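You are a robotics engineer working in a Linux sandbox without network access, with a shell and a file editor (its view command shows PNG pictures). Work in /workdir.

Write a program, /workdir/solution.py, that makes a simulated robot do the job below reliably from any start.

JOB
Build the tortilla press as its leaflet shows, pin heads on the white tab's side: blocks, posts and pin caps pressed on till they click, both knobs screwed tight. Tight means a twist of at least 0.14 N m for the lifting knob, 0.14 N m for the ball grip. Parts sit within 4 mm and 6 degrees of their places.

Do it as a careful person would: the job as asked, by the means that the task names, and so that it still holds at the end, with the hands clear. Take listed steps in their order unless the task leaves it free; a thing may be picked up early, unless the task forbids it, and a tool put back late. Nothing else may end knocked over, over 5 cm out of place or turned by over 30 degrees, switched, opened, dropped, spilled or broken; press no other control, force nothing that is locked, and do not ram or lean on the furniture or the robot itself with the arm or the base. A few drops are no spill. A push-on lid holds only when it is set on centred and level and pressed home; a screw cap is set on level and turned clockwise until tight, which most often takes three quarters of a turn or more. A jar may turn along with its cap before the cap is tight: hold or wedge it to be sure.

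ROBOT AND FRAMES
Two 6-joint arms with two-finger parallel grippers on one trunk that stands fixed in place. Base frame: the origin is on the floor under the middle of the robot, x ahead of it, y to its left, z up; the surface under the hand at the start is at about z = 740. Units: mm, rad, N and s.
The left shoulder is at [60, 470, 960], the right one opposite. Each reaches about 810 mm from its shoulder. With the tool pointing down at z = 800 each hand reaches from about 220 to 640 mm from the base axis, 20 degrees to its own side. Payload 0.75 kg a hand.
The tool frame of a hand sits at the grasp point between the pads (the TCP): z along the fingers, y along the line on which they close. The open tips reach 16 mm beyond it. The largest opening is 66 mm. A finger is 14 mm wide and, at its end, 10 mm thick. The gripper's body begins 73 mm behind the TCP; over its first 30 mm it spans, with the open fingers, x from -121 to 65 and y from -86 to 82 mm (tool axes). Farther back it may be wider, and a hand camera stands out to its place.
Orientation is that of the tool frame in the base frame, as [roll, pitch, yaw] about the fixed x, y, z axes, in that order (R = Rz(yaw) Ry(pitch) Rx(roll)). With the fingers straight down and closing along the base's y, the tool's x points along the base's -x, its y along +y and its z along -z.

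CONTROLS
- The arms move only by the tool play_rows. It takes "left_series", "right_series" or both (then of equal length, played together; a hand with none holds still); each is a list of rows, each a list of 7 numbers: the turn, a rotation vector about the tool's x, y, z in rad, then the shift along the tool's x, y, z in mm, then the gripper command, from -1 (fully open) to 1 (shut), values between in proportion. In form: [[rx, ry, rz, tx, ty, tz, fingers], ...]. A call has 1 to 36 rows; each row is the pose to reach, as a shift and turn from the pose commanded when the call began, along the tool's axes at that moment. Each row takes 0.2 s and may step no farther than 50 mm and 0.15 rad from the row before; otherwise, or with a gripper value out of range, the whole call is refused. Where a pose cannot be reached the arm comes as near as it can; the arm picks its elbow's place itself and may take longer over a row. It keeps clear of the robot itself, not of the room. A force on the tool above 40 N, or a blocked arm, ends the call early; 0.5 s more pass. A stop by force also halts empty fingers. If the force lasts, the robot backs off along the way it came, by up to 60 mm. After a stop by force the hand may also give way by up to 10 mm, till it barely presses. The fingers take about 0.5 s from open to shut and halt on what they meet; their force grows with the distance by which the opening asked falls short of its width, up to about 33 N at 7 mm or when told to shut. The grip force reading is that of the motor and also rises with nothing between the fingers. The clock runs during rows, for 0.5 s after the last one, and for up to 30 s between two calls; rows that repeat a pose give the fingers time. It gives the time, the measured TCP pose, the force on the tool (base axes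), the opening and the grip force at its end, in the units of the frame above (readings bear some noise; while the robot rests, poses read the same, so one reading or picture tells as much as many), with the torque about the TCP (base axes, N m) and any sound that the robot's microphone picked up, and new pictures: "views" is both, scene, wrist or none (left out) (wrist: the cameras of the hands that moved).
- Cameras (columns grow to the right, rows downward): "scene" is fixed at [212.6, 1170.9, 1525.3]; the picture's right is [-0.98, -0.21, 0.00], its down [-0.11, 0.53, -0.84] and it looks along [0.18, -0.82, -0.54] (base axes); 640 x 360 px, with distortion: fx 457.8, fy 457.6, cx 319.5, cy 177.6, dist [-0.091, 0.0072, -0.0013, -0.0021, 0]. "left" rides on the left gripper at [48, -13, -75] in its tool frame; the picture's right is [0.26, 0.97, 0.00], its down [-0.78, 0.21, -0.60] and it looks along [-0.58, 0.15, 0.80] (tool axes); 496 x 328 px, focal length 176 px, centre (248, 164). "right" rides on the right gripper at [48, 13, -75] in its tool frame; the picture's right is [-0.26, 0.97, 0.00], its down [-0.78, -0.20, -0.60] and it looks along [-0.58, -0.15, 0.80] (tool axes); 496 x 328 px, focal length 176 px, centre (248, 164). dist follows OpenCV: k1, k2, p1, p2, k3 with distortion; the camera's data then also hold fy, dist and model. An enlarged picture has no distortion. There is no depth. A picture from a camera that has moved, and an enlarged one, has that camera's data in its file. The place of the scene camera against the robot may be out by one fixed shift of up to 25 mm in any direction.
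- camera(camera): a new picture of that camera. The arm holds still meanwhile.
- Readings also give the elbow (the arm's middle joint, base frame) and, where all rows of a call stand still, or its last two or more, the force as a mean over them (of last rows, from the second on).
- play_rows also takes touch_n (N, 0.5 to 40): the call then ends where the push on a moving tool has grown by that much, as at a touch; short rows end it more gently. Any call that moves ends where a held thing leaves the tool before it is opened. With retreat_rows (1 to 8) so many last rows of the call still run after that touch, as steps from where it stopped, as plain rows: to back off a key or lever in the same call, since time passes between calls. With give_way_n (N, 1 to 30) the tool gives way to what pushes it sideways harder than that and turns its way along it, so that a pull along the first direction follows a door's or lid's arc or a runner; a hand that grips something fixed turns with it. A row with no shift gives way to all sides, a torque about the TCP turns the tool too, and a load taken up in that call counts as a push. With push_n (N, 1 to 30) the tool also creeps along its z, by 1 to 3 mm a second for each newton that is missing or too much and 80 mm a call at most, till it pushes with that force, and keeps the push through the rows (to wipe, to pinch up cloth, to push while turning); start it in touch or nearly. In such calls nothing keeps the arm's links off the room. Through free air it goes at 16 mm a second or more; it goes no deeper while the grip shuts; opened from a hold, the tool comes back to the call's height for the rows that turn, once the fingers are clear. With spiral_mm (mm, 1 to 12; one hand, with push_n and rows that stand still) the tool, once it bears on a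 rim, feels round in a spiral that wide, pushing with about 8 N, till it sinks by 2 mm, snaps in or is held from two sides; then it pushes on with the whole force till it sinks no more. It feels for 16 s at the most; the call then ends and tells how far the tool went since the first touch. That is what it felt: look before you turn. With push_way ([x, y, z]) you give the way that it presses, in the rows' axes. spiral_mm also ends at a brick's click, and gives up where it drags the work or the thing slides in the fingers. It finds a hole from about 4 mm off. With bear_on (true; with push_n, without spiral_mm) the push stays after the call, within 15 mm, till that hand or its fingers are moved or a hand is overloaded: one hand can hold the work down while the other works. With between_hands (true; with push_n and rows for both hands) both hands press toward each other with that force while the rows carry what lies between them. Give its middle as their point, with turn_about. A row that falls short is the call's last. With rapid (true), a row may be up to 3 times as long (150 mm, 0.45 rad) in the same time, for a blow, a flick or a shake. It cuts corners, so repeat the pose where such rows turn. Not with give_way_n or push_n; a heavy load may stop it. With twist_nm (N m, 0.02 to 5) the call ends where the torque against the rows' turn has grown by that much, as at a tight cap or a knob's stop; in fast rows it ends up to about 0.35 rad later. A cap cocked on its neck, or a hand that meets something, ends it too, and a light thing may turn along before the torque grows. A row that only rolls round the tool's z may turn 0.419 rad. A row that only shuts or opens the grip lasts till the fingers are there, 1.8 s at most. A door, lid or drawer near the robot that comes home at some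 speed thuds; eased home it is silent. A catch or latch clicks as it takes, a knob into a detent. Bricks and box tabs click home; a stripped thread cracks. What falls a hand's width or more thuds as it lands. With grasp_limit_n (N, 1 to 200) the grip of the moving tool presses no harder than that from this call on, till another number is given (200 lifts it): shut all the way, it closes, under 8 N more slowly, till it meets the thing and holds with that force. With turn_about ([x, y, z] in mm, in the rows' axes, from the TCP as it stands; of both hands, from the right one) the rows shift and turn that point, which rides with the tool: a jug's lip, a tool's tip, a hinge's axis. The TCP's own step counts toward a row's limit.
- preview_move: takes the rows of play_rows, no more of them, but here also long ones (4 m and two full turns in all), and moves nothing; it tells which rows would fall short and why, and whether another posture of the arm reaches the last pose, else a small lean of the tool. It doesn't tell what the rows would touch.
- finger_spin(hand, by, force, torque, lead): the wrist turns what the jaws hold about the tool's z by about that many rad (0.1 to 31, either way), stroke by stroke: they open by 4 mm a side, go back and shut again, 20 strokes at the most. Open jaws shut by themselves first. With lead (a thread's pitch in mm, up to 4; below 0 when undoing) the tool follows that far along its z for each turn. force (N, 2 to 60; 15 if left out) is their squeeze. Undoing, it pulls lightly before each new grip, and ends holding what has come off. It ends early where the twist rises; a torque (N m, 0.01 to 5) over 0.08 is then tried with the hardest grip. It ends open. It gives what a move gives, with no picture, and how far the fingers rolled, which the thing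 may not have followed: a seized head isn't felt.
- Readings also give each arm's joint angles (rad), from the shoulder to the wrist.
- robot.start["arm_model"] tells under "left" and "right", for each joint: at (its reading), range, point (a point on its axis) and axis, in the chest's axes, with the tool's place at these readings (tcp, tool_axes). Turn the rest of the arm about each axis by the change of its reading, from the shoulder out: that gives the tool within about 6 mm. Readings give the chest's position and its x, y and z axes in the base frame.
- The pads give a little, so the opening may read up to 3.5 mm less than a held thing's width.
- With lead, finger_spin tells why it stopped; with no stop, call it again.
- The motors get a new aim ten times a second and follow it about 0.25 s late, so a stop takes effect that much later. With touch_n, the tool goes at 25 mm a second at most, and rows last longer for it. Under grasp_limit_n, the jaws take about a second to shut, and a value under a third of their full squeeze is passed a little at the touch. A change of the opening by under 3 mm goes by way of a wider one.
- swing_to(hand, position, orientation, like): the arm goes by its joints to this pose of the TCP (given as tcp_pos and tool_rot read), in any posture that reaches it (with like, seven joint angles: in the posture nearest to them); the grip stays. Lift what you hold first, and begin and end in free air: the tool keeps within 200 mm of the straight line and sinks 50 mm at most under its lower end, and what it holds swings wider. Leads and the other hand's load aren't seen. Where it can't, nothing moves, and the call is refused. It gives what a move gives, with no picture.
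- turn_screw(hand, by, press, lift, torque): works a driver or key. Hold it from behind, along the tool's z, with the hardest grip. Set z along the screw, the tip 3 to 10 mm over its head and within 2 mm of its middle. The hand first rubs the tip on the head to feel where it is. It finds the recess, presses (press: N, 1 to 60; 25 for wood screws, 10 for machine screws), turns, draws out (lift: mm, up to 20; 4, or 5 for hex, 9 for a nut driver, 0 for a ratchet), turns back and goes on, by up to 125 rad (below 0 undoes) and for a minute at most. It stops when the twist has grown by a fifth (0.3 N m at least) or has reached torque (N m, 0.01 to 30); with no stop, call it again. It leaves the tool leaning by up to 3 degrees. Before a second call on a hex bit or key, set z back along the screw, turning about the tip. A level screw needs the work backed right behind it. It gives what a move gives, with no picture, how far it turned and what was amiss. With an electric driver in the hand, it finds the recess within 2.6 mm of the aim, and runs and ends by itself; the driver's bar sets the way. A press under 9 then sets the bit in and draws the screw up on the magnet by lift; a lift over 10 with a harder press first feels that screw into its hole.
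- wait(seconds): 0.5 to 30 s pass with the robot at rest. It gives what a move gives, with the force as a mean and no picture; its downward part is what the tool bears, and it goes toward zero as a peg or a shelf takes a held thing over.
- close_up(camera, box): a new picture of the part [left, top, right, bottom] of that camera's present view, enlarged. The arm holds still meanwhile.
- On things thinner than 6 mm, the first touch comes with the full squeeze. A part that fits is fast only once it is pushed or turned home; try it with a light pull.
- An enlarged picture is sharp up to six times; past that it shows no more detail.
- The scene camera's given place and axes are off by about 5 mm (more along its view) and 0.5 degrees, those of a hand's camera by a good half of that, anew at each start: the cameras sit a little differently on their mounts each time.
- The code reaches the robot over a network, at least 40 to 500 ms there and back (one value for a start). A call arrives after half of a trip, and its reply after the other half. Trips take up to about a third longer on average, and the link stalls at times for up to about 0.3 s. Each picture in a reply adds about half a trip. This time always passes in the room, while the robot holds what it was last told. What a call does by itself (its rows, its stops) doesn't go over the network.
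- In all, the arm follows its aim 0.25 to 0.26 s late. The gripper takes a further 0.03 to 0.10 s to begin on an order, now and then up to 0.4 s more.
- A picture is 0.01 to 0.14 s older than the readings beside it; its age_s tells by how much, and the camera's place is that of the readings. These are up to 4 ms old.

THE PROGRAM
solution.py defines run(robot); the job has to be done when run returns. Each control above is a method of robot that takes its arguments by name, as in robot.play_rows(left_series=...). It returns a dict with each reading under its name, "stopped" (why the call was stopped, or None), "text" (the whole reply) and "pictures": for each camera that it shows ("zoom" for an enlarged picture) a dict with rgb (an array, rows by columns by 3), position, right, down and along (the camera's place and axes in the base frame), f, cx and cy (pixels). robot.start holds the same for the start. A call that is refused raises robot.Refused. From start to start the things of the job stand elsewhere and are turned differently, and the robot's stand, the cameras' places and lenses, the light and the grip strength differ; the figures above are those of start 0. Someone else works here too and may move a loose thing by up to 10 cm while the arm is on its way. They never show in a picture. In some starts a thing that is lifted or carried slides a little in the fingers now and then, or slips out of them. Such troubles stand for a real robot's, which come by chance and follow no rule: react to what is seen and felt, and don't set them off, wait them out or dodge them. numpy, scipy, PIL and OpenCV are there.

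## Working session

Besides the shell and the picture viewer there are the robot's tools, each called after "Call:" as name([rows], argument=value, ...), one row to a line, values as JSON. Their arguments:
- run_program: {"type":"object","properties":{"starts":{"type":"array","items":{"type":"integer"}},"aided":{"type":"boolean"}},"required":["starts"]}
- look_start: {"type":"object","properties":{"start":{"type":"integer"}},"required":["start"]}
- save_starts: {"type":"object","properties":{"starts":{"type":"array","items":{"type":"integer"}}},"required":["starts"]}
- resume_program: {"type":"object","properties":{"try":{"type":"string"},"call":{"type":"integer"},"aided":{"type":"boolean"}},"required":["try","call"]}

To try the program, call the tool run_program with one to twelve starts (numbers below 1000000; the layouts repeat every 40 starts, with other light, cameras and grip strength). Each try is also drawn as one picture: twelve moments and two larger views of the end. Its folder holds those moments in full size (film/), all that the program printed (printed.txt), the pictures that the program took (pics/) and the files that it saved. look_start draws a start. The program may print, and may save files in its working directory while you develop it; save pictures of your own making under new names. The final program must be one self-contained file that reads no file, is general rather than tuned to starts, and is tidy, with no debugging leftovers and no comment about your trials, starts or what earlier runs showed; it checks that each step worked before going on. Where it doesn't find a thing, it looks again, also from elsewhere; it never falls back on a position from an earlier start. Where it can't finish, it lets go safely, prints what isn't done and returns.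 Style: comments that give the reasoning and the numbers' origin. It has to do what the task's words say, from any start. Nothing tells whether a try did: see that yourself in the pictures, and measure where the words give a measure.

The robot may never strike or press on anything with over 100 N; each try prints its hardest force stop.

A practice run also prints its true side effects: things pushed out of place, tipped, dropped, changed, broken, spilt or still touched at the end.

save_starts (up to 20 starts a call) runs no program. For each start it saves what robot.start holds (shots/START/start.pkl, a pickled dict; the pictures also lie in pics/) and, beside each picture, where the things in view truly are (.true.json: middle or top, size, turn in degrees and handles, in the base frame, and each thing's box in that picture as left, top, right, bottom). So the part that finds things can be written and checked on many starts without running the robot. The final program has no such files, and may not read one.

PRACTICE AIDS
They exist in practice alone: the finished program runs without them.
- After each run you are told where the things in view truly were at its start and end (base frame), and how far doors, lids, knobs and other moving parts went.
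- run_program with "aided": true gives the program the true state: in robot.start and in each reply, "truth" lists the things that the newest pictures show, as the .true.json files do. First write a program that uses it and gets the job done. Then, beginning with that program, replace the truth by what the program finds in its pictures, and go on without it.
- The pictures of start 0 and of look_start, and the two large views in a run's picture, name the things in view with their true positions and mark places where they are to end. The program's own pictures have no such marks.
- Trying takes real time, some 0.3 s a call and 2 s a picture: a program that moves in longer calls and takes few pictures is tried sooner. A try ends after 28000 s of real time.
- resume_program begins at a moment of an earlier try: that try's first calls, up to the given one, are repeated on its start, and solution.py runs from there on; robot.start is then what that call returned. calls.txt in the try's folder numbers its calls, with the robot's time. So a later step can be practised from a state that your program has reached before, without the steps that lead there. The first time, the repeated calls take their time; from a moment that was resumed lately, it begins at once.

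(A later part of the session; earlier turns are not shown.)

```bash
cd /workdir; wc -l src/*.py dev/*.py solution.py; cat src/a_geom.py src/b_parts.py
```

```text
   210 src/a_geom.py
   162 src/b_parts.py
   275 src/c_vision.py
    99 src/d_belief.py
   323 src/e_arm.py
   176 src/f_world.py
   301 src/g_plan.py
   257 src/h_skills.py
   168 src/i_find.py
   233 src/k_job.py
    17 dev/an1.py
    16 dev/an10.py
    30 dev/an11.py
    15 dev/an12.py
    17 dev/an13.py
     8 dev/an14.py
    36 dev/an2.py
    22 dev/an20.py
    16 dev/an21.py
    15 dev/an22.py
     6 dev/an23.py
    27 dev/an3.py
     8 dev/an30.py
    10 dev/an31.py
    13 dev/an32.py
    41 dev/an33.py
    25 dev/an34.py
    13 dev/an35.py
    12 dev/an36.py
    24 dev/an4.py
    23 dev/an5.py
    25 dev/an6.py
    11 dev/an7.py
    22 dev/an8.py
    22 dev/an9.py
    10 dev/dry.py
    23 dev/dry2.py
    23 dev/dry3.py
    10 dev/dry4.py
    25 dev/dry5.py
    80 dev/ex.py
    65 dev/exp026.py
   176 dev/harness.py
     7 dev/load.py
    43 dev/mock.py
    24 dev/refit.py
    46 dev/shp.py
    25 dev/shp2.py
    27 dev/shp3.py
    12 dev/shp4.py
    13 dev/shp5.py
    51 dev/surv.py
    14 dev/t1.py
     9 dev/t2.py
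    10 dev/t3.py
    14 dev/t4.py
    50 dev/vz.py
    17 solution.py
  3452 total
import copy
import functools
import itertools

import cv2
import numpy as np
from scipy.spatial import ConvexHull

# ----------------------------------------------------------------------------------------------
# Poses: 4 x 4 matrices, in mm and rad
# ----------------------------------------------------------------------------------------------
X, Y, Z = np.eye(3)
DEG = np.pi / 180


def unit(v):
    v = np.asarray(v, float)
    return v / np.maximum(np.linalg.norm(v, axis=-1, keepdims=True), 1e-12)


def rot(vector):
    return cv2.Rodrigues(np.asarray(vector, float))[0]


def rotvec(R):
    w = np.array([R[2, 1] - R[1, 2], R[0, 2] - R[2, 0], R[1, 0] - R[0, 1]]) / 2
    sin, cos = np.linalg.norm(w), (np.trace(R[:3, :3]) - 1) / 2
    if cos < -0.99:
        return cv2.Rodrigues(np.ascontiguousarray(R[:3, :3]))[0].ravel()
    return w * (np.arctan2(sin, cos) / sin if sin > 1e-9 else 1.0)


def frame(R=None, p=(0, 0, 0)):
    T = np.eye(4)
    if R is not None:
        T[:3, :3] = R
    T[:3, 3] = p
    return T


def shift(x=0.0, y=0.0, z=0.0):
    return frame(None, (x, y, z))


def turn(vector):
    return frame(rot(vector))


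def inv(T):
    return frame(T[:3, :3].T, -T[:3, :3].T @ T[:3, 3])


def apply(T, points):
    return np.asarray(points, float) @ T[:3, :3].T + T[:3, 3]


def moved(T, vector):
    """T shifted along the axes of the frame that it is given in."""
    return frame(T[:3, :3], T[:3, 3] + vector)


def square(R):
    u, _, vt = np.linalg.svd(np.asarray(R, float))
    return u @ vt


def between(A, B, share):
    return frame(A[:3, :3] @ rot(share * rotvec(A[:3, :3].T @ B[:3, :3])),
                 A[:3, 3] + share * (B[:3, 3] - A[:3, 3]))


def difference(A, B):
    """Shift and turn that take A to B, along the outer axes."""
    return np.r_[B[:3, 3] - A[:3, 3], rotvec(B[:3, :3] @ A[:3, :3].T)]


def wrap(angle, period=2 * np.pi):
    return (angle + period / 2) % period - period / 2


def yaw_of(T):
    return np.arctan2(T[1, 0] - T[0, 1], T[0, 0] + T[1, 1])


# ----------------------------------------------------------------------------------------------
# Shapes: unions of convex pieces, with extra lines for holes and recesses
# ----------------------------------------------------------------------------------------------
class Piece:
    """The convex hull of some corners, grown by a radius that rounds its edges."""

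    def __init__(self, corners, radius=0.0, colour=None, creases=True):
        corners = np.asarray(corners, float)
        hull = ConvexHull(corners)
        normals = hull.equations[:, :3]
        edges = []
        for face, (triangle, neighbours) in enumerate(zip(hull.simplices, hull.neighbors)):
            for k, other in enumerate(neighbours):
                if other > face and normals[face] @ normals[other] < 0.99999:
                    edges.append((triangle[k - 1], triangle[k - 2], face, other))
        a, b, first, second = np.array(edges).T
        self.corners, self.radius, self.colour, self.creases = corners[hull.vertices], radius, colour, creases
        self.starts, self.ends = corners[a], corners[b]
        self.first, self.second = normals[first], normals[second]
        self.sharp = creases & (np.sum(self.first * self.second, 1) < 0.5)
        planes = np.unique(hull.equations.round(5) + 0.0, axis=0)
        self.normals, self.offsets = planes[:, :3], radius - planes[:, 3]
        self.low, self.high = corners.min(0) - radius, corners.max(0) + radius
        self.middle = (self.low + self.high) / 2
        self.reach = np.linalg.norm(corners - self.middle, axis=1).max() + radius

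    def distance(self, points):
        """Distance outside the piece (a lower bound beside its edges), negative inside."""
        return (points @ self.normals.T - self.offsets).max(-1)

    def hides(self, points, eye, grow):
        """Whether the line of sight from each point to the eye runs through the piece."""
        room = self.offsets + grow - points @ self.normals.T
        rate = (eye - points) @ self.normals.T
        with np.errstate(divide="ignore", invalid="ignore"):
            at = room / rate
        enters = np.where(rate < 0, at, 0).max(1).clip(0)
        leaves = np.where(rate >= 0, at, 1).min(1).clip(None, 1)
        return enters < leaves


def box(x, y, z, radius=0.0, colour=None, creases=True):
    spans = [(low + radius, high - radius) for low, high in (x, y, z)]
    return Piece(list(itertools.product(*spans)), radius, colour, creases)


def ring(radius, count=32, first=0.0, last=2 * np.pi):
    angles = np.linspace(first, last, count + 1)
    return radius * np.c_[np.cos(angles), np.sin(angles), np.zeros(count + 1)]


def lathe(profile, place=np.eye(4), colour=None, sides=24, radius=0.0, creases=True):
    """A body of revolution about the z of place, from (radius, z) pairs."""
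    # 1.006: a polygon of 24 sides is on average that much narrower than its circle.
    corners = np.vstack([ring(1.006 * r, sides)[:-1] + z * Z for r, z in profile])
    return Piece(apply(place, corners), radius, colour, creases)


class Shape:
    def __init__(self, pieces, lines=(), margin=-0.3, true_from=-np.inf):
        """lines: (points of a polyline, normal of the face that it is drawn on).
        margin: how far round itself it spoils the edges of things behind it.
        true_from: the z from which on its edges are those of the real thing."""
        self.pieces, self.lines, self.margin, self.true_from = list(pieces), list(lines), margin, true_from
        self.corners = np.vstack([piece.corners for piece in self.pieces])
        self.middle = (self.corners.min(0) + self.corners.max(0)) / 2
        self.reach = np.linalg.norm(self.corners - self.middle, axis=1).max()

    def joined(self, other, pose):
        """This shape with another one fixed to it."""
        pieces = [Piece(apply(pose, piece.corners), piece.radius, piece.colour, piece.creases) for piece in other.pieces]
        lines = [(apply(pose, points), pose[:3, :3] @ normal) for points, normal in other.lines]
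        return Shape(self.pieces + pieces, self.lines + lines)

    def distance(self, points, enough=40.0):
        """The least distance of some points from the shape, or enough."""
        for piece in self.pieces:
            near = ((points > piece.low - enough) & (points < piece.high + enough)).all(1)
            if near.any():
                enough = min(enough, piece.distance(points[near]).min())
        return enough

    def skin(self):
        """Points along all edges, for checks of clearance; closer together on small pieces."""
        points = []
        for piece in self.pieces:
            for start, end in zip(piece.starts, piece.ends):
                count = int(np.linalg.norm(end - start) / np.clip(piece.reach / 8, 5, 12)) + 2
                points.append(np.linspace(start, end, count))
        points = np.vstack(points)
        return points[np.unique(np.round(points / 2.5), axis=0, return_index=True)[1]]

    def hides(self, points, eye, owners=-1):
        """Which points the shape hides from an eye. No piece hides the points that it owns."""
        hidden = np.zeros(len(points), bool)
        ways = unit(points - eye)
        for index, piece in enumerate(self.pieces):
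            near = np.linalg.norm(np.cross(ways, piece.middle - eye), axis=1) < piece.reach + self.margin + 1
            near &= ~hidden & (owners != index)
            if near.any():
                hidden[near] = piece.hides(points[near], eye, self.margin)
        return hidden

    def edges(self, eye):
        """The edges that face an eye: starts, ends, the way out of the outline (0 for an inner
        edge) and the index of the piece (-1 for a drawn line)."""
        found = []
        for index, piece in enumerate(self.pieces):
            sight = eye - piece.starts
            a, b = np.sum(piece.first * sight, 1), np.sum(piece.second * sight, 1)
            outline = (a > 0) != (b > 0)
            # An inner edge beside a face seen at a grazing angle merges with the outline.
            inner = piece.sharp & (np.minimum(a, b) > 0.1 * np.linalg.norm(sight, axis=1))
            take = outline | inner
            starts, ends = piece.starts[take], piece.ends[take]
            mean = unit(piece.first[take] + piece.second[take])
            out = unit(np.cross(ends - starts, sight[take]))
            out *= np.where(np.sum(out * mean, 1) < 0, -1, 1)[:, None] * outline[take, None]
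            lift = piece.radius * np.where(outline[take, None], out, mean)
            found.append((starts + lift, ends + lift, out, np.full(len(out), index)))
        for points, normal in self.lines:
            if unit(eye - points[0]) @ normal > 0.15:
                count = len(points) - 1
                found.append((points[:-1], points[1:], np.zeros((count, 3)), np.full(count, -1)))
        return [np.concatenate(column) for column in zip(*found)]
# ----------------------------------------------------------------------------------------------
# The kit. Sizes are measured from close pictures of the parts. All parts that stand have their
# origin in the middle of their foot; on the press, x runs from the hinge to the posts and the
# white tab lies towards -y. Pins and caps have z along the way in which the pins go in.
# ----------------------------------------------------------------------------------------------
TABLE = 740.0
ACROSS = turn(-np.pi / 2 * X)        # lays z along +y
HALF_TURN = turn(np.pi * Z)
DOWN = np.diag([-1.0, 1.0, -1.0])    # a tool that points down and closes along y
FEET = 2.0                           # the base's board stands this far above the table
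DECK = 20.0                          # the base's top
DOWEL, STUD = 10.5, 11.5             # how far dowels and studs stand out
AXLE_X = 92.0                        # both pins lie this far from the middle
HINGE_ROW, POST_ROW = 30.0, 19.0     # the dowel rows' distances from the middle line
HINGE_HOLE, POST_HOLE = 12.0, 50.0   # the holes' heights in block and post
HEAD = 12.0                          # a pin head's length
PIN_LENGTH = {"long pin": 86.0, "short pin": 64.0}
PLATE_STUD, LEVER_STUD = np.array([40.3, -52.0, 18.0]), np.array([-102.0, 0.0, 20.0])
LEVER_HOLE = 102.5
# Where the parts belong on the base. A cap sits 1 mm from the block or post.
UPRIGHT_SEATS = [(kind, shift(end * AXLE_X, side * row, DECK))
                 for kind, end, row in (("block", -1, HINGE_ROW), ("post", 1, POST_ROW)) for side in (1, -1)]
DISC_SEAT, PLATE_SEAT, LEVER_SEAT = shift(z=17), shift(z=22), shift(AXLE_X - LEVER_HOLE, 0, 60)
PIN_SEATS = {"long pin": shift(-AXLE_X, -HINGE_ROW - 8, DECK + HINGE_HOLE) @ ACROSS,
             "short pin": shift(AXLE_X, -POST_ROW - 8, DECK + POST_HOLE) @ ACROSS}
CAP_SEATS = {kind: PIN_SEATS[kind] @ shift(z=length - 9) for kind, length in PIN_LENGTH.items()}


def cross_hole(x, z, half_width, radius=4.85):
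    return [(apply(shift(x, side * half_width, z) @ ACROSS, ring(radius, 16)), side * Y) for side in (1, -1)]


def slab(outline, half_width, radius, colour):
    """An outline of (x, z) pairs, drawn out along y."""
    return Piece([(x, side * (half_width - radius), z) for x, z in outline for side in (1, -1)], radius, colour)


def arc(x, z, radius, first, last):
    return [(x + a, z + b) for a, b, _ in ring(radius, 8, first * DEG, last * DEG)]


def stud(foot):
    return lathe([(3, -1), (3, STUD)], shift(*foot), "steel", 12, creases=False)


def base_shape():
    dowels = [lathe([(3, -1), (3, 8.4), (1.8, DOWEL)], shift(end * AXLE_X + along, side * row, DECK), "dowel", 12,
                    creases=False)
              for end, row in ((-1, HINGE_ROW), (1, POST_ROW)) for side in (1, -1) for along in (12, -12)]
    return Shape([box((-115, 115), (-75, 75), (0, DECK), 1, "dark")] + dowels)


def upright_shape(height, hole):
    return Shape([box((-20, 20), (-8, 8), (0, height), 1.2, "oak")], cross_hole(0, hole, 8))


def disc_shape():
    return Shape([lathe([(64, 0), (64, 4)], colour="white", sides=48), box((-11, 11), (-95, -62), (0, 3.6), 0, "white"),
                  box((-11, 11), (-96.5, -81.3), (0, 22), 1.5, "white")])


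def plate_shape():
    tongue = slab(arc(-AXLE_X, 10, 9, 90, 270) + [(-68, 1), (-68, 19)], 21, 0, "dark")
    return Shape([box((-69.3, 69.3), (-70, 70), (0, 18), 1, "dark"), box((-40, 40), (-15, 15), (17.5, 38), 1, "oak"),
                  tongue, stud(PLATE_STUD)], cross_hole(-AXLE_X, 10, 21))


def lever_shape():
    bar = slab(arc(LEVER_HOLE, 10, 9, -90, 90) + [(-111.5, 1), (-111.5, 19)], 10, 1, "oak")
    return Shape([bar, stud(LEVER_STUD)], cross_hole(LEVER_HOLE, 10, 10))


def pin_shape(length):
    """Bright steel mirrors what is round it, so it has no colour to go by."""
    return Shape([lathe([(8, -HEAD), (8.5, 0.5 - HEAD), (8.5, -0.5), (8, 0)], creases=False),
                  lathe([(4, -1), (4, length - 2), (2.7, length)], sides=16, creases=False)],
                 [(ring(8.2, 24) - HEAD * Z, -Z), (ring(8.2, 24), Z)])


def cap_shape():
    return Shape([lathe([(7, 0), (8, 1), (8, 14), (7, 15)], colour="red")],
                 [(ring(4.6, 16), -Z), (ring(7, 24), -Z), (ring(7, 24) + 15 * Z, Z)])


def knob_shape():
    return Shape([lathe([(12.35, 0), (12.35, 18.7), (11.15, 20)], colour="black")], [(ring(11.2, 24) + 20 * Z, Z)])


def ball_shape():
    ball = [(15 * np.sin(a), 24.5 - 15 * np.cos(a)) for a in np.linspace(0.4, np.pi - 0.01, 12)]
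    return Shape([lathe(ball, colour="green", creases=False), lathe([(9, 0), (9, 14)], colour="green")])


def rest_shape():
    bars = [box((-68, 0), (y - 3.75, y + 3.75), (5, 17), 0.5, "wood") for y in (-25.8, 12.3)]
    return Shape([box((-68, 68), (-55, 55), (0, 6), 1, "wood"), box((2, 68), (-7.5, 8), (5, 12.5), 0.5, "wood")] + bars)


def finger_pieces(gap):
    """The fingers' outline, fitted to pictures from the hands' own cameras. Each row is a cross
    section: z, x from and to, inner and outer face beyond the opening."""
    blade = [(16, -2, 8, 0, 2), (-20, -14.7, 15, 3.5, 19), (-60, -29, 23, 7.5, 38)]
    root = [(-22, -15, 17, 5, 18), (-50, -30, 30, 9, 32), (-73, -32, 32, 9, 45)]
    return [Piece([(x, side * (gap / 2 + y), z) for z, *spans in sections for x in spans[:2] for y in spans[2:]],
                  colour="black", creases=False) for sections in (blade, root) for side in (1, -1)]


@functools.lru_cache(None)
def fingers(gap):
    return Shape(finger_pieces(gap), margin=0.8, true_from=-8)


# Behind the fingers: the rail, the hand's camera, the box on the hand's back, and the wrist.
HAND_BODY = [box((-35, 35), (-86, 86), (-108, -73)), box((35, 68), (-28, 28), (-105, -68)),
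             box((-121, -35), (-26, 26), (-152, -92)), box((-38, 38), (-38, 38), (-235, -108))]


@functools.lru_cache(None)
def hand(gap):
    pads = [box((-7, 7), sorted([side * gap / 2, side * (gap / 2 + 10)]), (-8, 16)) for side in (1, -1)]
    return Shape(finger_pieces(gap) + pads + HAND_BODY, margin=3)


@functools.lru_cache(None)
def palm(gap):
    """All but the fingertips, with the space between the fingers: what stands there gets caught."""
    web = [(x, side * (gap / 2 + y), z) for z, half, y in ((-26, 17, 22), (-73, 32, 45))
           for x in (half, -half) for side in (1, -1)]
    return Shape([Piece(web)] + HAND_BODY)


SHAPES = {"base": base_shape(), "block": upright_shape(26, HINGE_HOLE), "post": upright_shape(65, POST_HOLE),
          "disc": disc_shape(), "plate": plate_shape(), "lever": lever_shape(), "cap": cap_shape(),
          "knob": knob_shape(), "ball": ball_shape(), "rest": rest_shape(),
          **{kind: pin_shape(length) for kind, length in PIN_LENGTH.items()}}
# In N, from the parts' sizes; the soft arm sinks by 2.5 mm for each.
WEIGHTS = {"plate": 3.0, "disc": 0.6, "lever": 0.6, "long pin": 0.5, "short pin": 0.4, "post": 0.3}
ROUND = ("knob", "ball", "cap", *PIN_LENGTH)


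def lays_of(kind):
    """The ways in which a part can lie on the table, with its middle over the origin. The first is
    the usual one. A pin rests on its head and its tip, a fallen ball on its neck's rim."""
    tips = {"block": [0 * X, 90 * X, 90 * Y, 180 * X], "post": [0 * X, 90 * X, 90 * Y, 180 * X],
            "knob": [0 * X, 90 * X, 180 * X], "ball": [0 * X, 75.5 * X], "cap": [-90 * X, 0 * X, 180 * X],
            "long pin": [-93 * X], "short pin": [-94 * X]}.get(kind, [0 * X])
    shape, lays = SHAPES[kind], []
    for R in map(rot, np.array(tips) * DEG):
        lowest = min((piece.corners @ R[2]).min() - piece.radius for piece in shape.pieces)
        lays.append(frame(R, (*-(R @ shape.middle)[:2], TABLE + FEET * (kind == "base") - lowest)))
    return lays


LAYS = {kind: lays_of(kind) for kind in SHAPES}


def likenesses(kind, pose):
    """The poses in which a part looks the same. A round one that lies has the first with its x level."""
    if kind in ROUND and abs(pose[2, 2]) < 0.9:
        pose = pose @ turn(np.arctan2(pose[2, 0], -pose[2, 1]) * Z)
    count = 24 if kind in ROUND else 2 if kind in ("block", "post") else 1
    return pose @ np.array([turn(2 * np.pi * k / count * Z) for k in range(count)])
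```

```bash
cd /workdir; cat src/c_vision.py src/d_belief.py
```

```text
# ----------------------------------------------------------------------------------------------
# Fitting shapes to the edges in pictures
# ----------------------------------------------------------------------------------------------
# Brightness and two colour differences. The colours count double: shadows and wood grain are
# mostly steps in brightness, the outlines of the parts are steps in colour too.
OPPONENT = np.array([[0.33, 0.34, 0.33], [1.6, -1.6, 0.0], [0.8, 0.8, -1.6]], np.float32)

# The materials as Gaussians over (log R/G, log G/B, log G), with the table's own colour moved to
# TABLE_TINT: name, mean, standard deviations, correlations (first with second, first with third,
# second with third).
TABLE_TINT = np.array([0.19, 0.28])
MATERIALS = [
    ("table", (0.19, 0.28, 5.08), (0.03, 0.05, 0.25), (0.6, -0.4, -0.3)),
    ("dark", (0.34, 0.21, 4.3), (0.08, 0.11, 0.35), (0.85, 0.0, 0.0)),
    ("oak", (0.39, 0.50, 4.65), (0.08, 0.12, 0.35), (0.7, -0.4, -0.3)),
    ("white", (0.04, 0.03, 5.3), (0.04, 0.05, 0.25), (0.5, 0.0, 0.0)),
    ("grey", (0.03, -0.02, 4.6), (0.08, 0.10, 0.4), (0.7, 0.0, 0.0)),
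    ("black", (0.03, -0.02, 3.5), (0.11, 0.13, 0.4), (0.6, 0.0, 0.0)),
    ("green", (-0.55, 0.42, 4.4), (0.22, 0.14, 0.4), (-0.5, 0.0, 0.0)),
    ("red", (1.05, 0.05, 3.9), (0.25, 0.10, 0.4), (0.3, -0.5, 0.0)),
]
# What each kind of piece may look like.
LOOKS = {"dark": ("dark",), "oak": ("oak",), "dowel": ("table", "oak"), "white": ("white", "grey"),
         "steel": ("white", "grey", "black"), "black": ("black", "grey"), "green": ("green",),
         "red": ("red",), "wood": ("dark", "oak")}


def log_colours(rgb):
    logs = np.log(np.asarray(rgb, np.float32) + 6)
    return np.stack([logs[..., 0] - logs[..., 1], logs[..., 1] - logs[..., 2], logs[..., 1]], -1)


def table_tint(rgb):
    """The colour cast of a camera, from the table's colour in a wide picture (mean shift)."""
    values, mode = log_colours(rgb[::3, ::3]).reshape(-1, 3), np.r_[TABLE_TINT, 5.1]
    for width in (1.6, 1.2, 1.0, 1.0, 1.0):
        weights = np.exp(-0.5 * (((values - mode) / (width * np.array([0.05, 0.08, 0.3]))) ** 2).sum(1))
        mode = weights @ values / (weights.sum() + 1e-9)
    return mode[:2] - TABLE_TINT


class Picture:
    def __init__(self, data, tint=(0.0, 0.0)):
        self.rgb = np.asarray(data["rgb"], np.uint8)
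        self.height, self.width = self.rgb.shape[:2]
        self.f, self.centre = data["f"], np.array([data["cx"], data["cy"]]) - 0.5
        self.read = frame(square(np.array([data["right"], data["down"], data["along"]]).T),
                          data["position"])
        smooth = cv2.GaussianBlur(self.rgb.astype(np.float32), (0, 0), 0.6)
        self.colours = smooth @ OPPONENT.T
        self.logs = log_colours(smooth) - np.float32([*tint, 0])
        self.steps, self.odds = None, None

    def looks(self, kind):
        """For each pixel the chance that it shows this kind of piece."""
        if self.odds is None:
            odds = {}
            for name, mean, deviations, (ab, ac, bc) in MATERIALS:
                cover = np.outer(deviations, deviations) * [[1, ab, ac], [ab, 1, bc], [ac, bc, 1]]
                whiten = np.linalg.inv(np.linalg.cholesky(cover)).astype(np.float32)
                far = (((self.logs - np.float32(mean)) @ whiten.T) ** 2) @ np.ones(3, np.float32)
                # Student's t with 9 degrees of freedom: shadows and glare lie far out.
                odds[name] = odds.get(name, 0) + np.linalg.det(whiten) / (1 + far / 9) ** 6
            total = sum(odds.values()) + np.float32(0.02)
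            self.odds = {look: sum(odds[name] for name in names) / total for look, names in LOOKS.items()}
        return self.odds[kind]

    def project(self, points):
        return self.f * points[..., :2] / np.maximum(points[..., 2:], 1.0) + self.centre

    def rays(self, pixels):
        flat = (np.asarray(pixels, float) - self.centre) / self.f
        return np.concatenate([flat, np.ones_like(flat[..., :1])], -1)

    def inside(self, pixels, margin=0):
        return ((pixels >= margin) & (pixels <= np.array([self.width, self.height]) - 1 - margin)).all(-1)

    def sample(self, image, pixels):
        flat = pixels.reshape(len(pixels), -1, 2).astype(np.float32)
        values = cv2.remap(image, flat, None, cv2.INTER_LINEAR, borderMode=cv2.BORDER_REPLICATE)
        return values.reshape(pixels.shape[:-1] + image.shape[2:])

    def step_maps(self):
        """For 8 directions: how strong a step across that direction each pixel shows (0 to 1)."""
        if self.steps is None:
            smooth = cv2.GaussianBlur(self.colours, (0, 0), 0.7)
            level = cv2.GaussianBlur(smooth[..., 0], (0, 0), 2.0)[..., None] + 20
            du = cv2.Sobel(smooth, cv2.CV_32F, 1, 0, scale=1 / 8) / level
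            dv = cv2.Sobel(smooth, cv2.CV_32F, 0, 1, scale=1 / 8) / level
            uu, uv, vv = (du * du).sum(-1), (du * dv).sum(-1), (dv * dv).sum(-1)
            self.steps = np.zeros((8,) + uu.shape, np.float32)
            for k in range(8):
                c, s = np.cos(k * np.pi / 8), np.sin(k * np.pi / 8)
                across = c * c * uu + 2 * c * s * uv + s * s * vv
                along = uu + vv - across
                strength = np.sqrt(np.maximum(across - 4 * along, 0))
                self.steps[k] = cv2.dilate(strength / (strength + 0.04), np.ones((3, 3)))
        return self.steps

    def find_steps(self, pixels, normals, kinds, span):
        """The four best steps within span pixels across each point: offsets, appeal and strengths.
        On an outline, a step appeals in full only where the piece's colour ends at it."""
        offsets = np.arange(-span - 2, span + 3)
        tangents = normals[:, ::-1] * [1, -1]
        grid = (pixels[:, None, None] + offsets[:, None, None] * normals[:, None, None]
                + np.array([-1.5, 0, 1.5])[:, None] * tangents[:, None, None])
        profile = self.sample(self.colours, grid).mean(2)
        slope = np.linalg.norm(profile[:, 2:] - profile[:, :-2], axis=-1) / 2
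        before, peak, after = slope[:, :-2], slope[:, 1:-1], slope[:, 2:]
        level = (profile[:, :-4, 0] + profile[:, 4:, 0]) / 2 + 20
        strength = np.where((peak > before) & (peak >= after), peak / level, 0)
        at = offsets[2:-2] + np.clip((after - before) / (2 * (2 * peak - before - after) + 1e-6), -0.5, 0.5)
        strength = strength ** 2 / (strength ** 2 + 0.035 ** 2)
        appeal = strength.copy()
        for kind in set(kinds) - {""}:
            which = kinds == kind
            own = self.sample(self.looks(kind), grid[which]).mean(2)
            appeal[which] *= 0.2 + 0.8 * np.clip(1.5 * (own[:, :-4] - own[:, 4:]), 0, 1)
            strength[which] *= 0.6 + 0.4 * np.clip(2 * own[:, :-4], 0, 1)
        best = np.argsort(-appeal, 1)[:, :4]
        return [np.take_along_axis(values, best, 1) for values in (at, appeal, strength)]


class Outline:
    """Points along the visible edges of a shape in one picture."""

    def __init__(self, picture, shape, pose, blockers=(), spacing=4.0, most=400):
        """pose and the blockers' poses are given in the camera's frame."""
        eye = inv(pose)[:3, 3]
        starts, ends, out, piece = shape.edges(eye)
        a, b = apply(pose, starts), apply(pose, ends)
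        length = np.linalg.norm(picture.project(a) - picture.project(b), axis=1)
        length = np.minimum(length, 3 * picture.width) * (np.maximum(a[:, 2], b[:, 2]) > 20)
        total = np.r_[0, np.cumsum(length)]
        along = np.arange(spacing / 2, total[-1], spacing)
        edge = np.searchsorted(total, along, "right") - 1
        share = (along - total[edge]) / length[edge]
        points = starts[edge] + share[:, None] * (ends - starts)[edge]
        seen = apply(pose, points)
        keep = np.flatnonzero((seen[:, 2] > 20) & picture.inside(picture.project(seen), 4)
                              & (points[:, 2] > shape.true_from))
        keep = keep[~shape.hides(points[keep], eye, piece[edge[keep]])]
        for other, other_pose in blockers:
            back = inv(other_pose)
            keep = keep[~other.hides(apply(back, seen[keep]), back[:3, 3])]
        self.in_view = len(keep) / max(len(along), 1)
        if len(keep) > most:
            spacing *= len(keep) / most
            keep = keep[np.linspace(0, len(keep) - 1, most).astype(int)]
        edge = edge[keep]
        self.scale = picture.f / seen[keep, 2]
        # Neighbouring points err alike: 32 pixels or 12 mm of an edge are worth one reading.
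        self.worth = spacing / np.maximum(32, 12 * self.scale)
        self.picture, self.points, self.piece = picture, points[keep], piece[edge]
        self.ways, self.out = unit(ends - starts)[edge], out[edge]
        self.pixels = picture.project(seen[keep])
        tangents = unit(picture.project(apply(pose, self.points + 0.1 * self.ways)) - self.pixels)
        self.normals = tangents[:, ::-1] * [1, -1]
        outward = picture.project(apply(pose, self.points + 0.1 * self.out)) - self.pixels
        self.normals *= np.where(np.sum(outward * self.normals, 1) < 0, -1, 1)[:, None]
        self.outer = self.out.any(1)
        self.kinds = np.where(self.outer, np.array([p.colour or "" for p in shape.pieces])[self.piece], "")

    def best_shift(self, reach):
        """The shift in pixels, up to reach, that lays the outline best on the picture's steps."""
        maps = self.picture.step_maps()
        bins = np.round(np.arctan2(self.normals[:, 1], self.normals[:, 0]) / (np.pi / 8)).astype(int) % 8
        rim, size = reach + 4, 2 * reach + 1
        padded = np.pad(maps, ((0, 0), (rim, rim), (rim, rim)), constant_values=0.2)
        own = {kind: np.pad(self.picture.looks(kind), rim, mode="edge") for kind in set(self.kinds) - {""}}

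        def window(image, pixel):
            u, v = np.round(pixel).astype(int) + 4
            return image[v:v + size, u:u + size]

        score = np.zeros((size, size), np.float32)
        for k, pixel, normal, kind in zip(bins, self.pixels, self.normals, self.kinds):
            if kind:
                ends = window(own[kind], pixel - 3 * normal) - window(own[kind], pixel + 3 * normal)
                score += window(padded[k], pixel) * (0.2 + 0.8 * np.maximum(ends, 0))
            else:
                score += 0.4 * window(padded[k], pixel)
        score = cv2.GaussianBlur(score, (0, 0), 1.0)
        v, u = np.mgrid[-reach:reach + 1, -reach:reach + 1]
        best = np.argmax(score * (1 - 0.15 * (u * u + v * v) / reach ** 2))
        return np.array([u.flat[best], v.flat[best]], float)

    def rates(self, pose):
        """Pixels that each point moves in u and v for a shift and turn of the shape in its own axes."""
        seen = apply(pose, self.points)
        slope = np.zeros((len(seen), 2, 3))
        slope[:, 0, 0] = slope[:, 1, 1] = 1
        slope[:, :, 2] = -seen[:, :2] / seen[:, 2:]
        slope = (slope * (self.picture.f / seen[:, 2])[:, None, None]) @ pose[:3, :3]
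        return np.concatenate([slope, np.cross(self.points[:, None], slope)], 2)


def nudged(pose, step):
    return pose @ frame(rot(step[3:]), step[:3])


def own_difference(A, B):
    D = inv(A) @ B
    return np.r_[D[:3, 3], rotvec(D)]


class Fit:
    """The pose of a shape in the camera's frame, from pictures taken at one place.

    spread is the covariance of the guess, as a shift and turn in the shape's own axes.
    support is the share of the visible outline that found its edge."""

    def __init__(self, pictures, shape, guess, spread, blockers=(), start=None):
        self.pose = guess if start is None else start
        self.support, self.count, self.spread = 0.0, 0, spread
        weight = np.linalg.inv(spread)
        widest = sorted(pictures, key=lambda picture: picture.f)[:1]
        if start is None:
            self.slide(widest[0], shape, spread, blockers)
        for used, span, widths in ((widest, 20, (12, 8, 5)), (pictures, 9, (4, 2.5, 1.5)),
                                   (pictures, 4, (1.5, 1.0, 0.8))):
            self.outlines = [Outline(picture, shape, self.pose, blockers) for picture in used]
            self.outlines = [outline for outline in self.outlines if len(outline.points)]
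            self.count = sum(len(outline.points) for outline in self.outlines)
            if self.count < 8:
                self.support = 0.0
                continue
            found = [o.picture.find_steps(o.pixels, o.normals, o.kinds, span) for o in self.outlines]
            offsets, appeal, strengths = (np.vstack(column) for column in zip(*found))
            rates = np.vstack([np.einsum("nk,nkj->nj", o.normals, o.rates(self.pose)) for o in self.outlines])
            trust = np.concatenate([np.where(o.outer, 1.0, 0.5) * o.worth for o in self.outlines])
            scale = np.concatenate([o.scale for o in self.outlines])
            prior, step = own_difference(guess, self.pose), np.zeros(6)
            for width in np.repeat(widths, 3):
                # The shapes themselves are good to about 0.1 mm.
                error = np.hypot(0.5 * width, 0.1 * scale)
                misses = (offsets - (rates @ step)[:, None]) / error[:, None]
                odds = appeal * np.exp(-0.5 * (misses / 2) ** 2)
                shares = odds / (odds.sum(1, keepdims=True) + 0.1)
                worth = trust / error ** 2
                information = (rates.T * (shares.sum(1) * worth)) @ rates + weight
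                step = np.linalg.solve(information, rates.T @ ((shares * offsets).sum(1) * worth) - weight @ prior)
            self.pose, self.spread = nudged(self.pose, step), np.linalg.inv(information)
            self.hits = (strengths * np.exp(-0.5 * (misses / 3) ** 2)).max(1)
            self.support = float(np.average(self.hits, weights=trust))
        off = own_difference(guess, self.pose)
        self.surprise = float(np.sqrt(off @ weight @ off))

    def slide(self, picture, shape, spread, blockers):
        """A first, wide search: the outline slides over the picture as a whole."""
        outline = Outline(picture, shape, self.pose, blockers, most=200)
        if len(outline.points) < 8:
            return
        rates = outline.rates(self.pose).mean(0)
        pixel_spread = rates @ spread @ rates.T
        reach = int(np.clip(3 * np.sqrt(np.linalg.eigvalsh(pixel_spread)[-1]), 4, 90))
        gain = spread @ rates.T @ np.linalg.inv(pixel_spread + 0.01 * np.eye(2))
        self.pose = nudged(self.pose, gain @ outline.best_shift(reach))


def carry(T):
    """Takes a small shift and turn of one frame to that of a frame which stands at T in it."""
    R, p = T[:3, :3], T[:3, 3]
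    A = np.zeros((6, 6))
    A[:3, :3] = A[3:, 3:] = R.T
    A[:3, 3:] = R.T @ np.cross(np.eye(3), p).T
    return A


def carried(spread, T):
    return carry(T) @ spread @ carry(T).T


def spread_of(shifts, degrees):
    return np.diag(np.r_[np.ones(3) * shifts, np.ones(3) * degrees * DEG] ** 2)
# ----------------------------------------------------------------------------------------------
# What is known: a Kalman filter over the arms' errors and the poses of all things
# ----------------------------------------------------------------------------------------------
class Belief:
    """The unknowns come in sixes. Each six belongs to an Offset, which holds its best value."""
    SIZE = 6 * 32

    def __init__(self):
        self.cover, self.offsets = np.zeros((self.SIZE, self.SIZE)), []

    def spread(self, rates):
        return rates @ self.cover @ rates.T

    def settle(self, rates, before, change, after):
        """Something that depends on the unknowns by these rates was known with the covariance
        before. A measurement changed it, and left the covariance after."""
        gain = self.cover @ rates.T @ np.linalg.inv(before)
        for offset, step in zip(self.offsets, (gain @ change).reshape(-1, 6)):
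            offset.nudge(step)
        cover = self.cover - gain @ (before - after) @ gain.T
        self.cover = (cover + cover.T) / 2

    def observe(self, rates, miss, errors):
        before = self.spread(rates) + np.diag(np.square(errors))
        self.settle(rates, before, np.asarray(miss, float), 0 * before)


class Offset:
    """Six unknowns: a pose, or a value for each joint."""

    def __init__(self, belief, value, spread):
        self.belief, self.slot = belief, slice(6 * len(belief.offsets), 6 * len(belief.offsets) + 6)
        belief.offsets.append(self)
        self.rates = np.eye(belief.SIZE)[self.slot]
        self.reset(value, spread)

    def nudge(self, step):
        self.value = nudged(self.value, step) if self.value.ndim == 2 else self.value + step

    def loosen(self, spread, keep=1.0):
        self.belief.cover[self.slot] *= keep
        self.belief.cover[:, self.slot] *= keep
        self.belief.cover[self.slot, self.slot] += spread

    def reset(self, value, spread):
        self.value = np.array(value, float)
        self.loosen(spread, keep=0.0)

    def follow(self, value, rates):
        """From now on it stands for something that depends on the unknowns by these rates."""
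        change = np.eye(self.belief.SIZE)
        change[self.slot] = rates
        self.value, self.belief.cover = value, change @ self.belief.cover @ change.T

    def upon(self, pose, rates):
        return pose @ self.value, carry(self.value) @ rates + self.rates


def relative(outer, inner):
    """One (pose, rates) pair as seen from another."""
    pose = inv(outer[0]) @ inner[0]
    return pose, inner[1] - carry(pose) @ outer[1]


ROOM = (np.eye(4), np.zeros((6, Belief.SIZE)))


class Thing:
    """A part. It rides on its holder: an arm, another part, or nothing."""

    def __init__(self, belief, kind, pose, spread):
        self.kind, self.holder, self.place = kind, None, Offset(belief, pose, spread)

    def shape(self):
        return SHAPES[self.kind]

    @property
    def pose(self):
        return self.place.value if self.holder is None else self.holder.pose @ self.place.value

    @property
    def root(self):
        return self.holder.root if isinstance(self.holder, Thing) else self

    @property
    def middle(self):
        return apply(self.pose, self.shape.middle)

    def known(self):
        return self.place.upon(*(ROOM if self.holder is None else self.holder.known()))

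    def ride_on(self, holder):
        self.place.follow(*relative(ROOM if holder is None else holder.known(), self.known()))
        self.holder = holder

    def loosen(self, shifts, degrees):
        """It may have moved by so much, about its middle and along the room's axes."""
        self.place.loosen(carried(spread_of(shifts, degrees), inv(shift(*self.middle)) @ self.pose))
```

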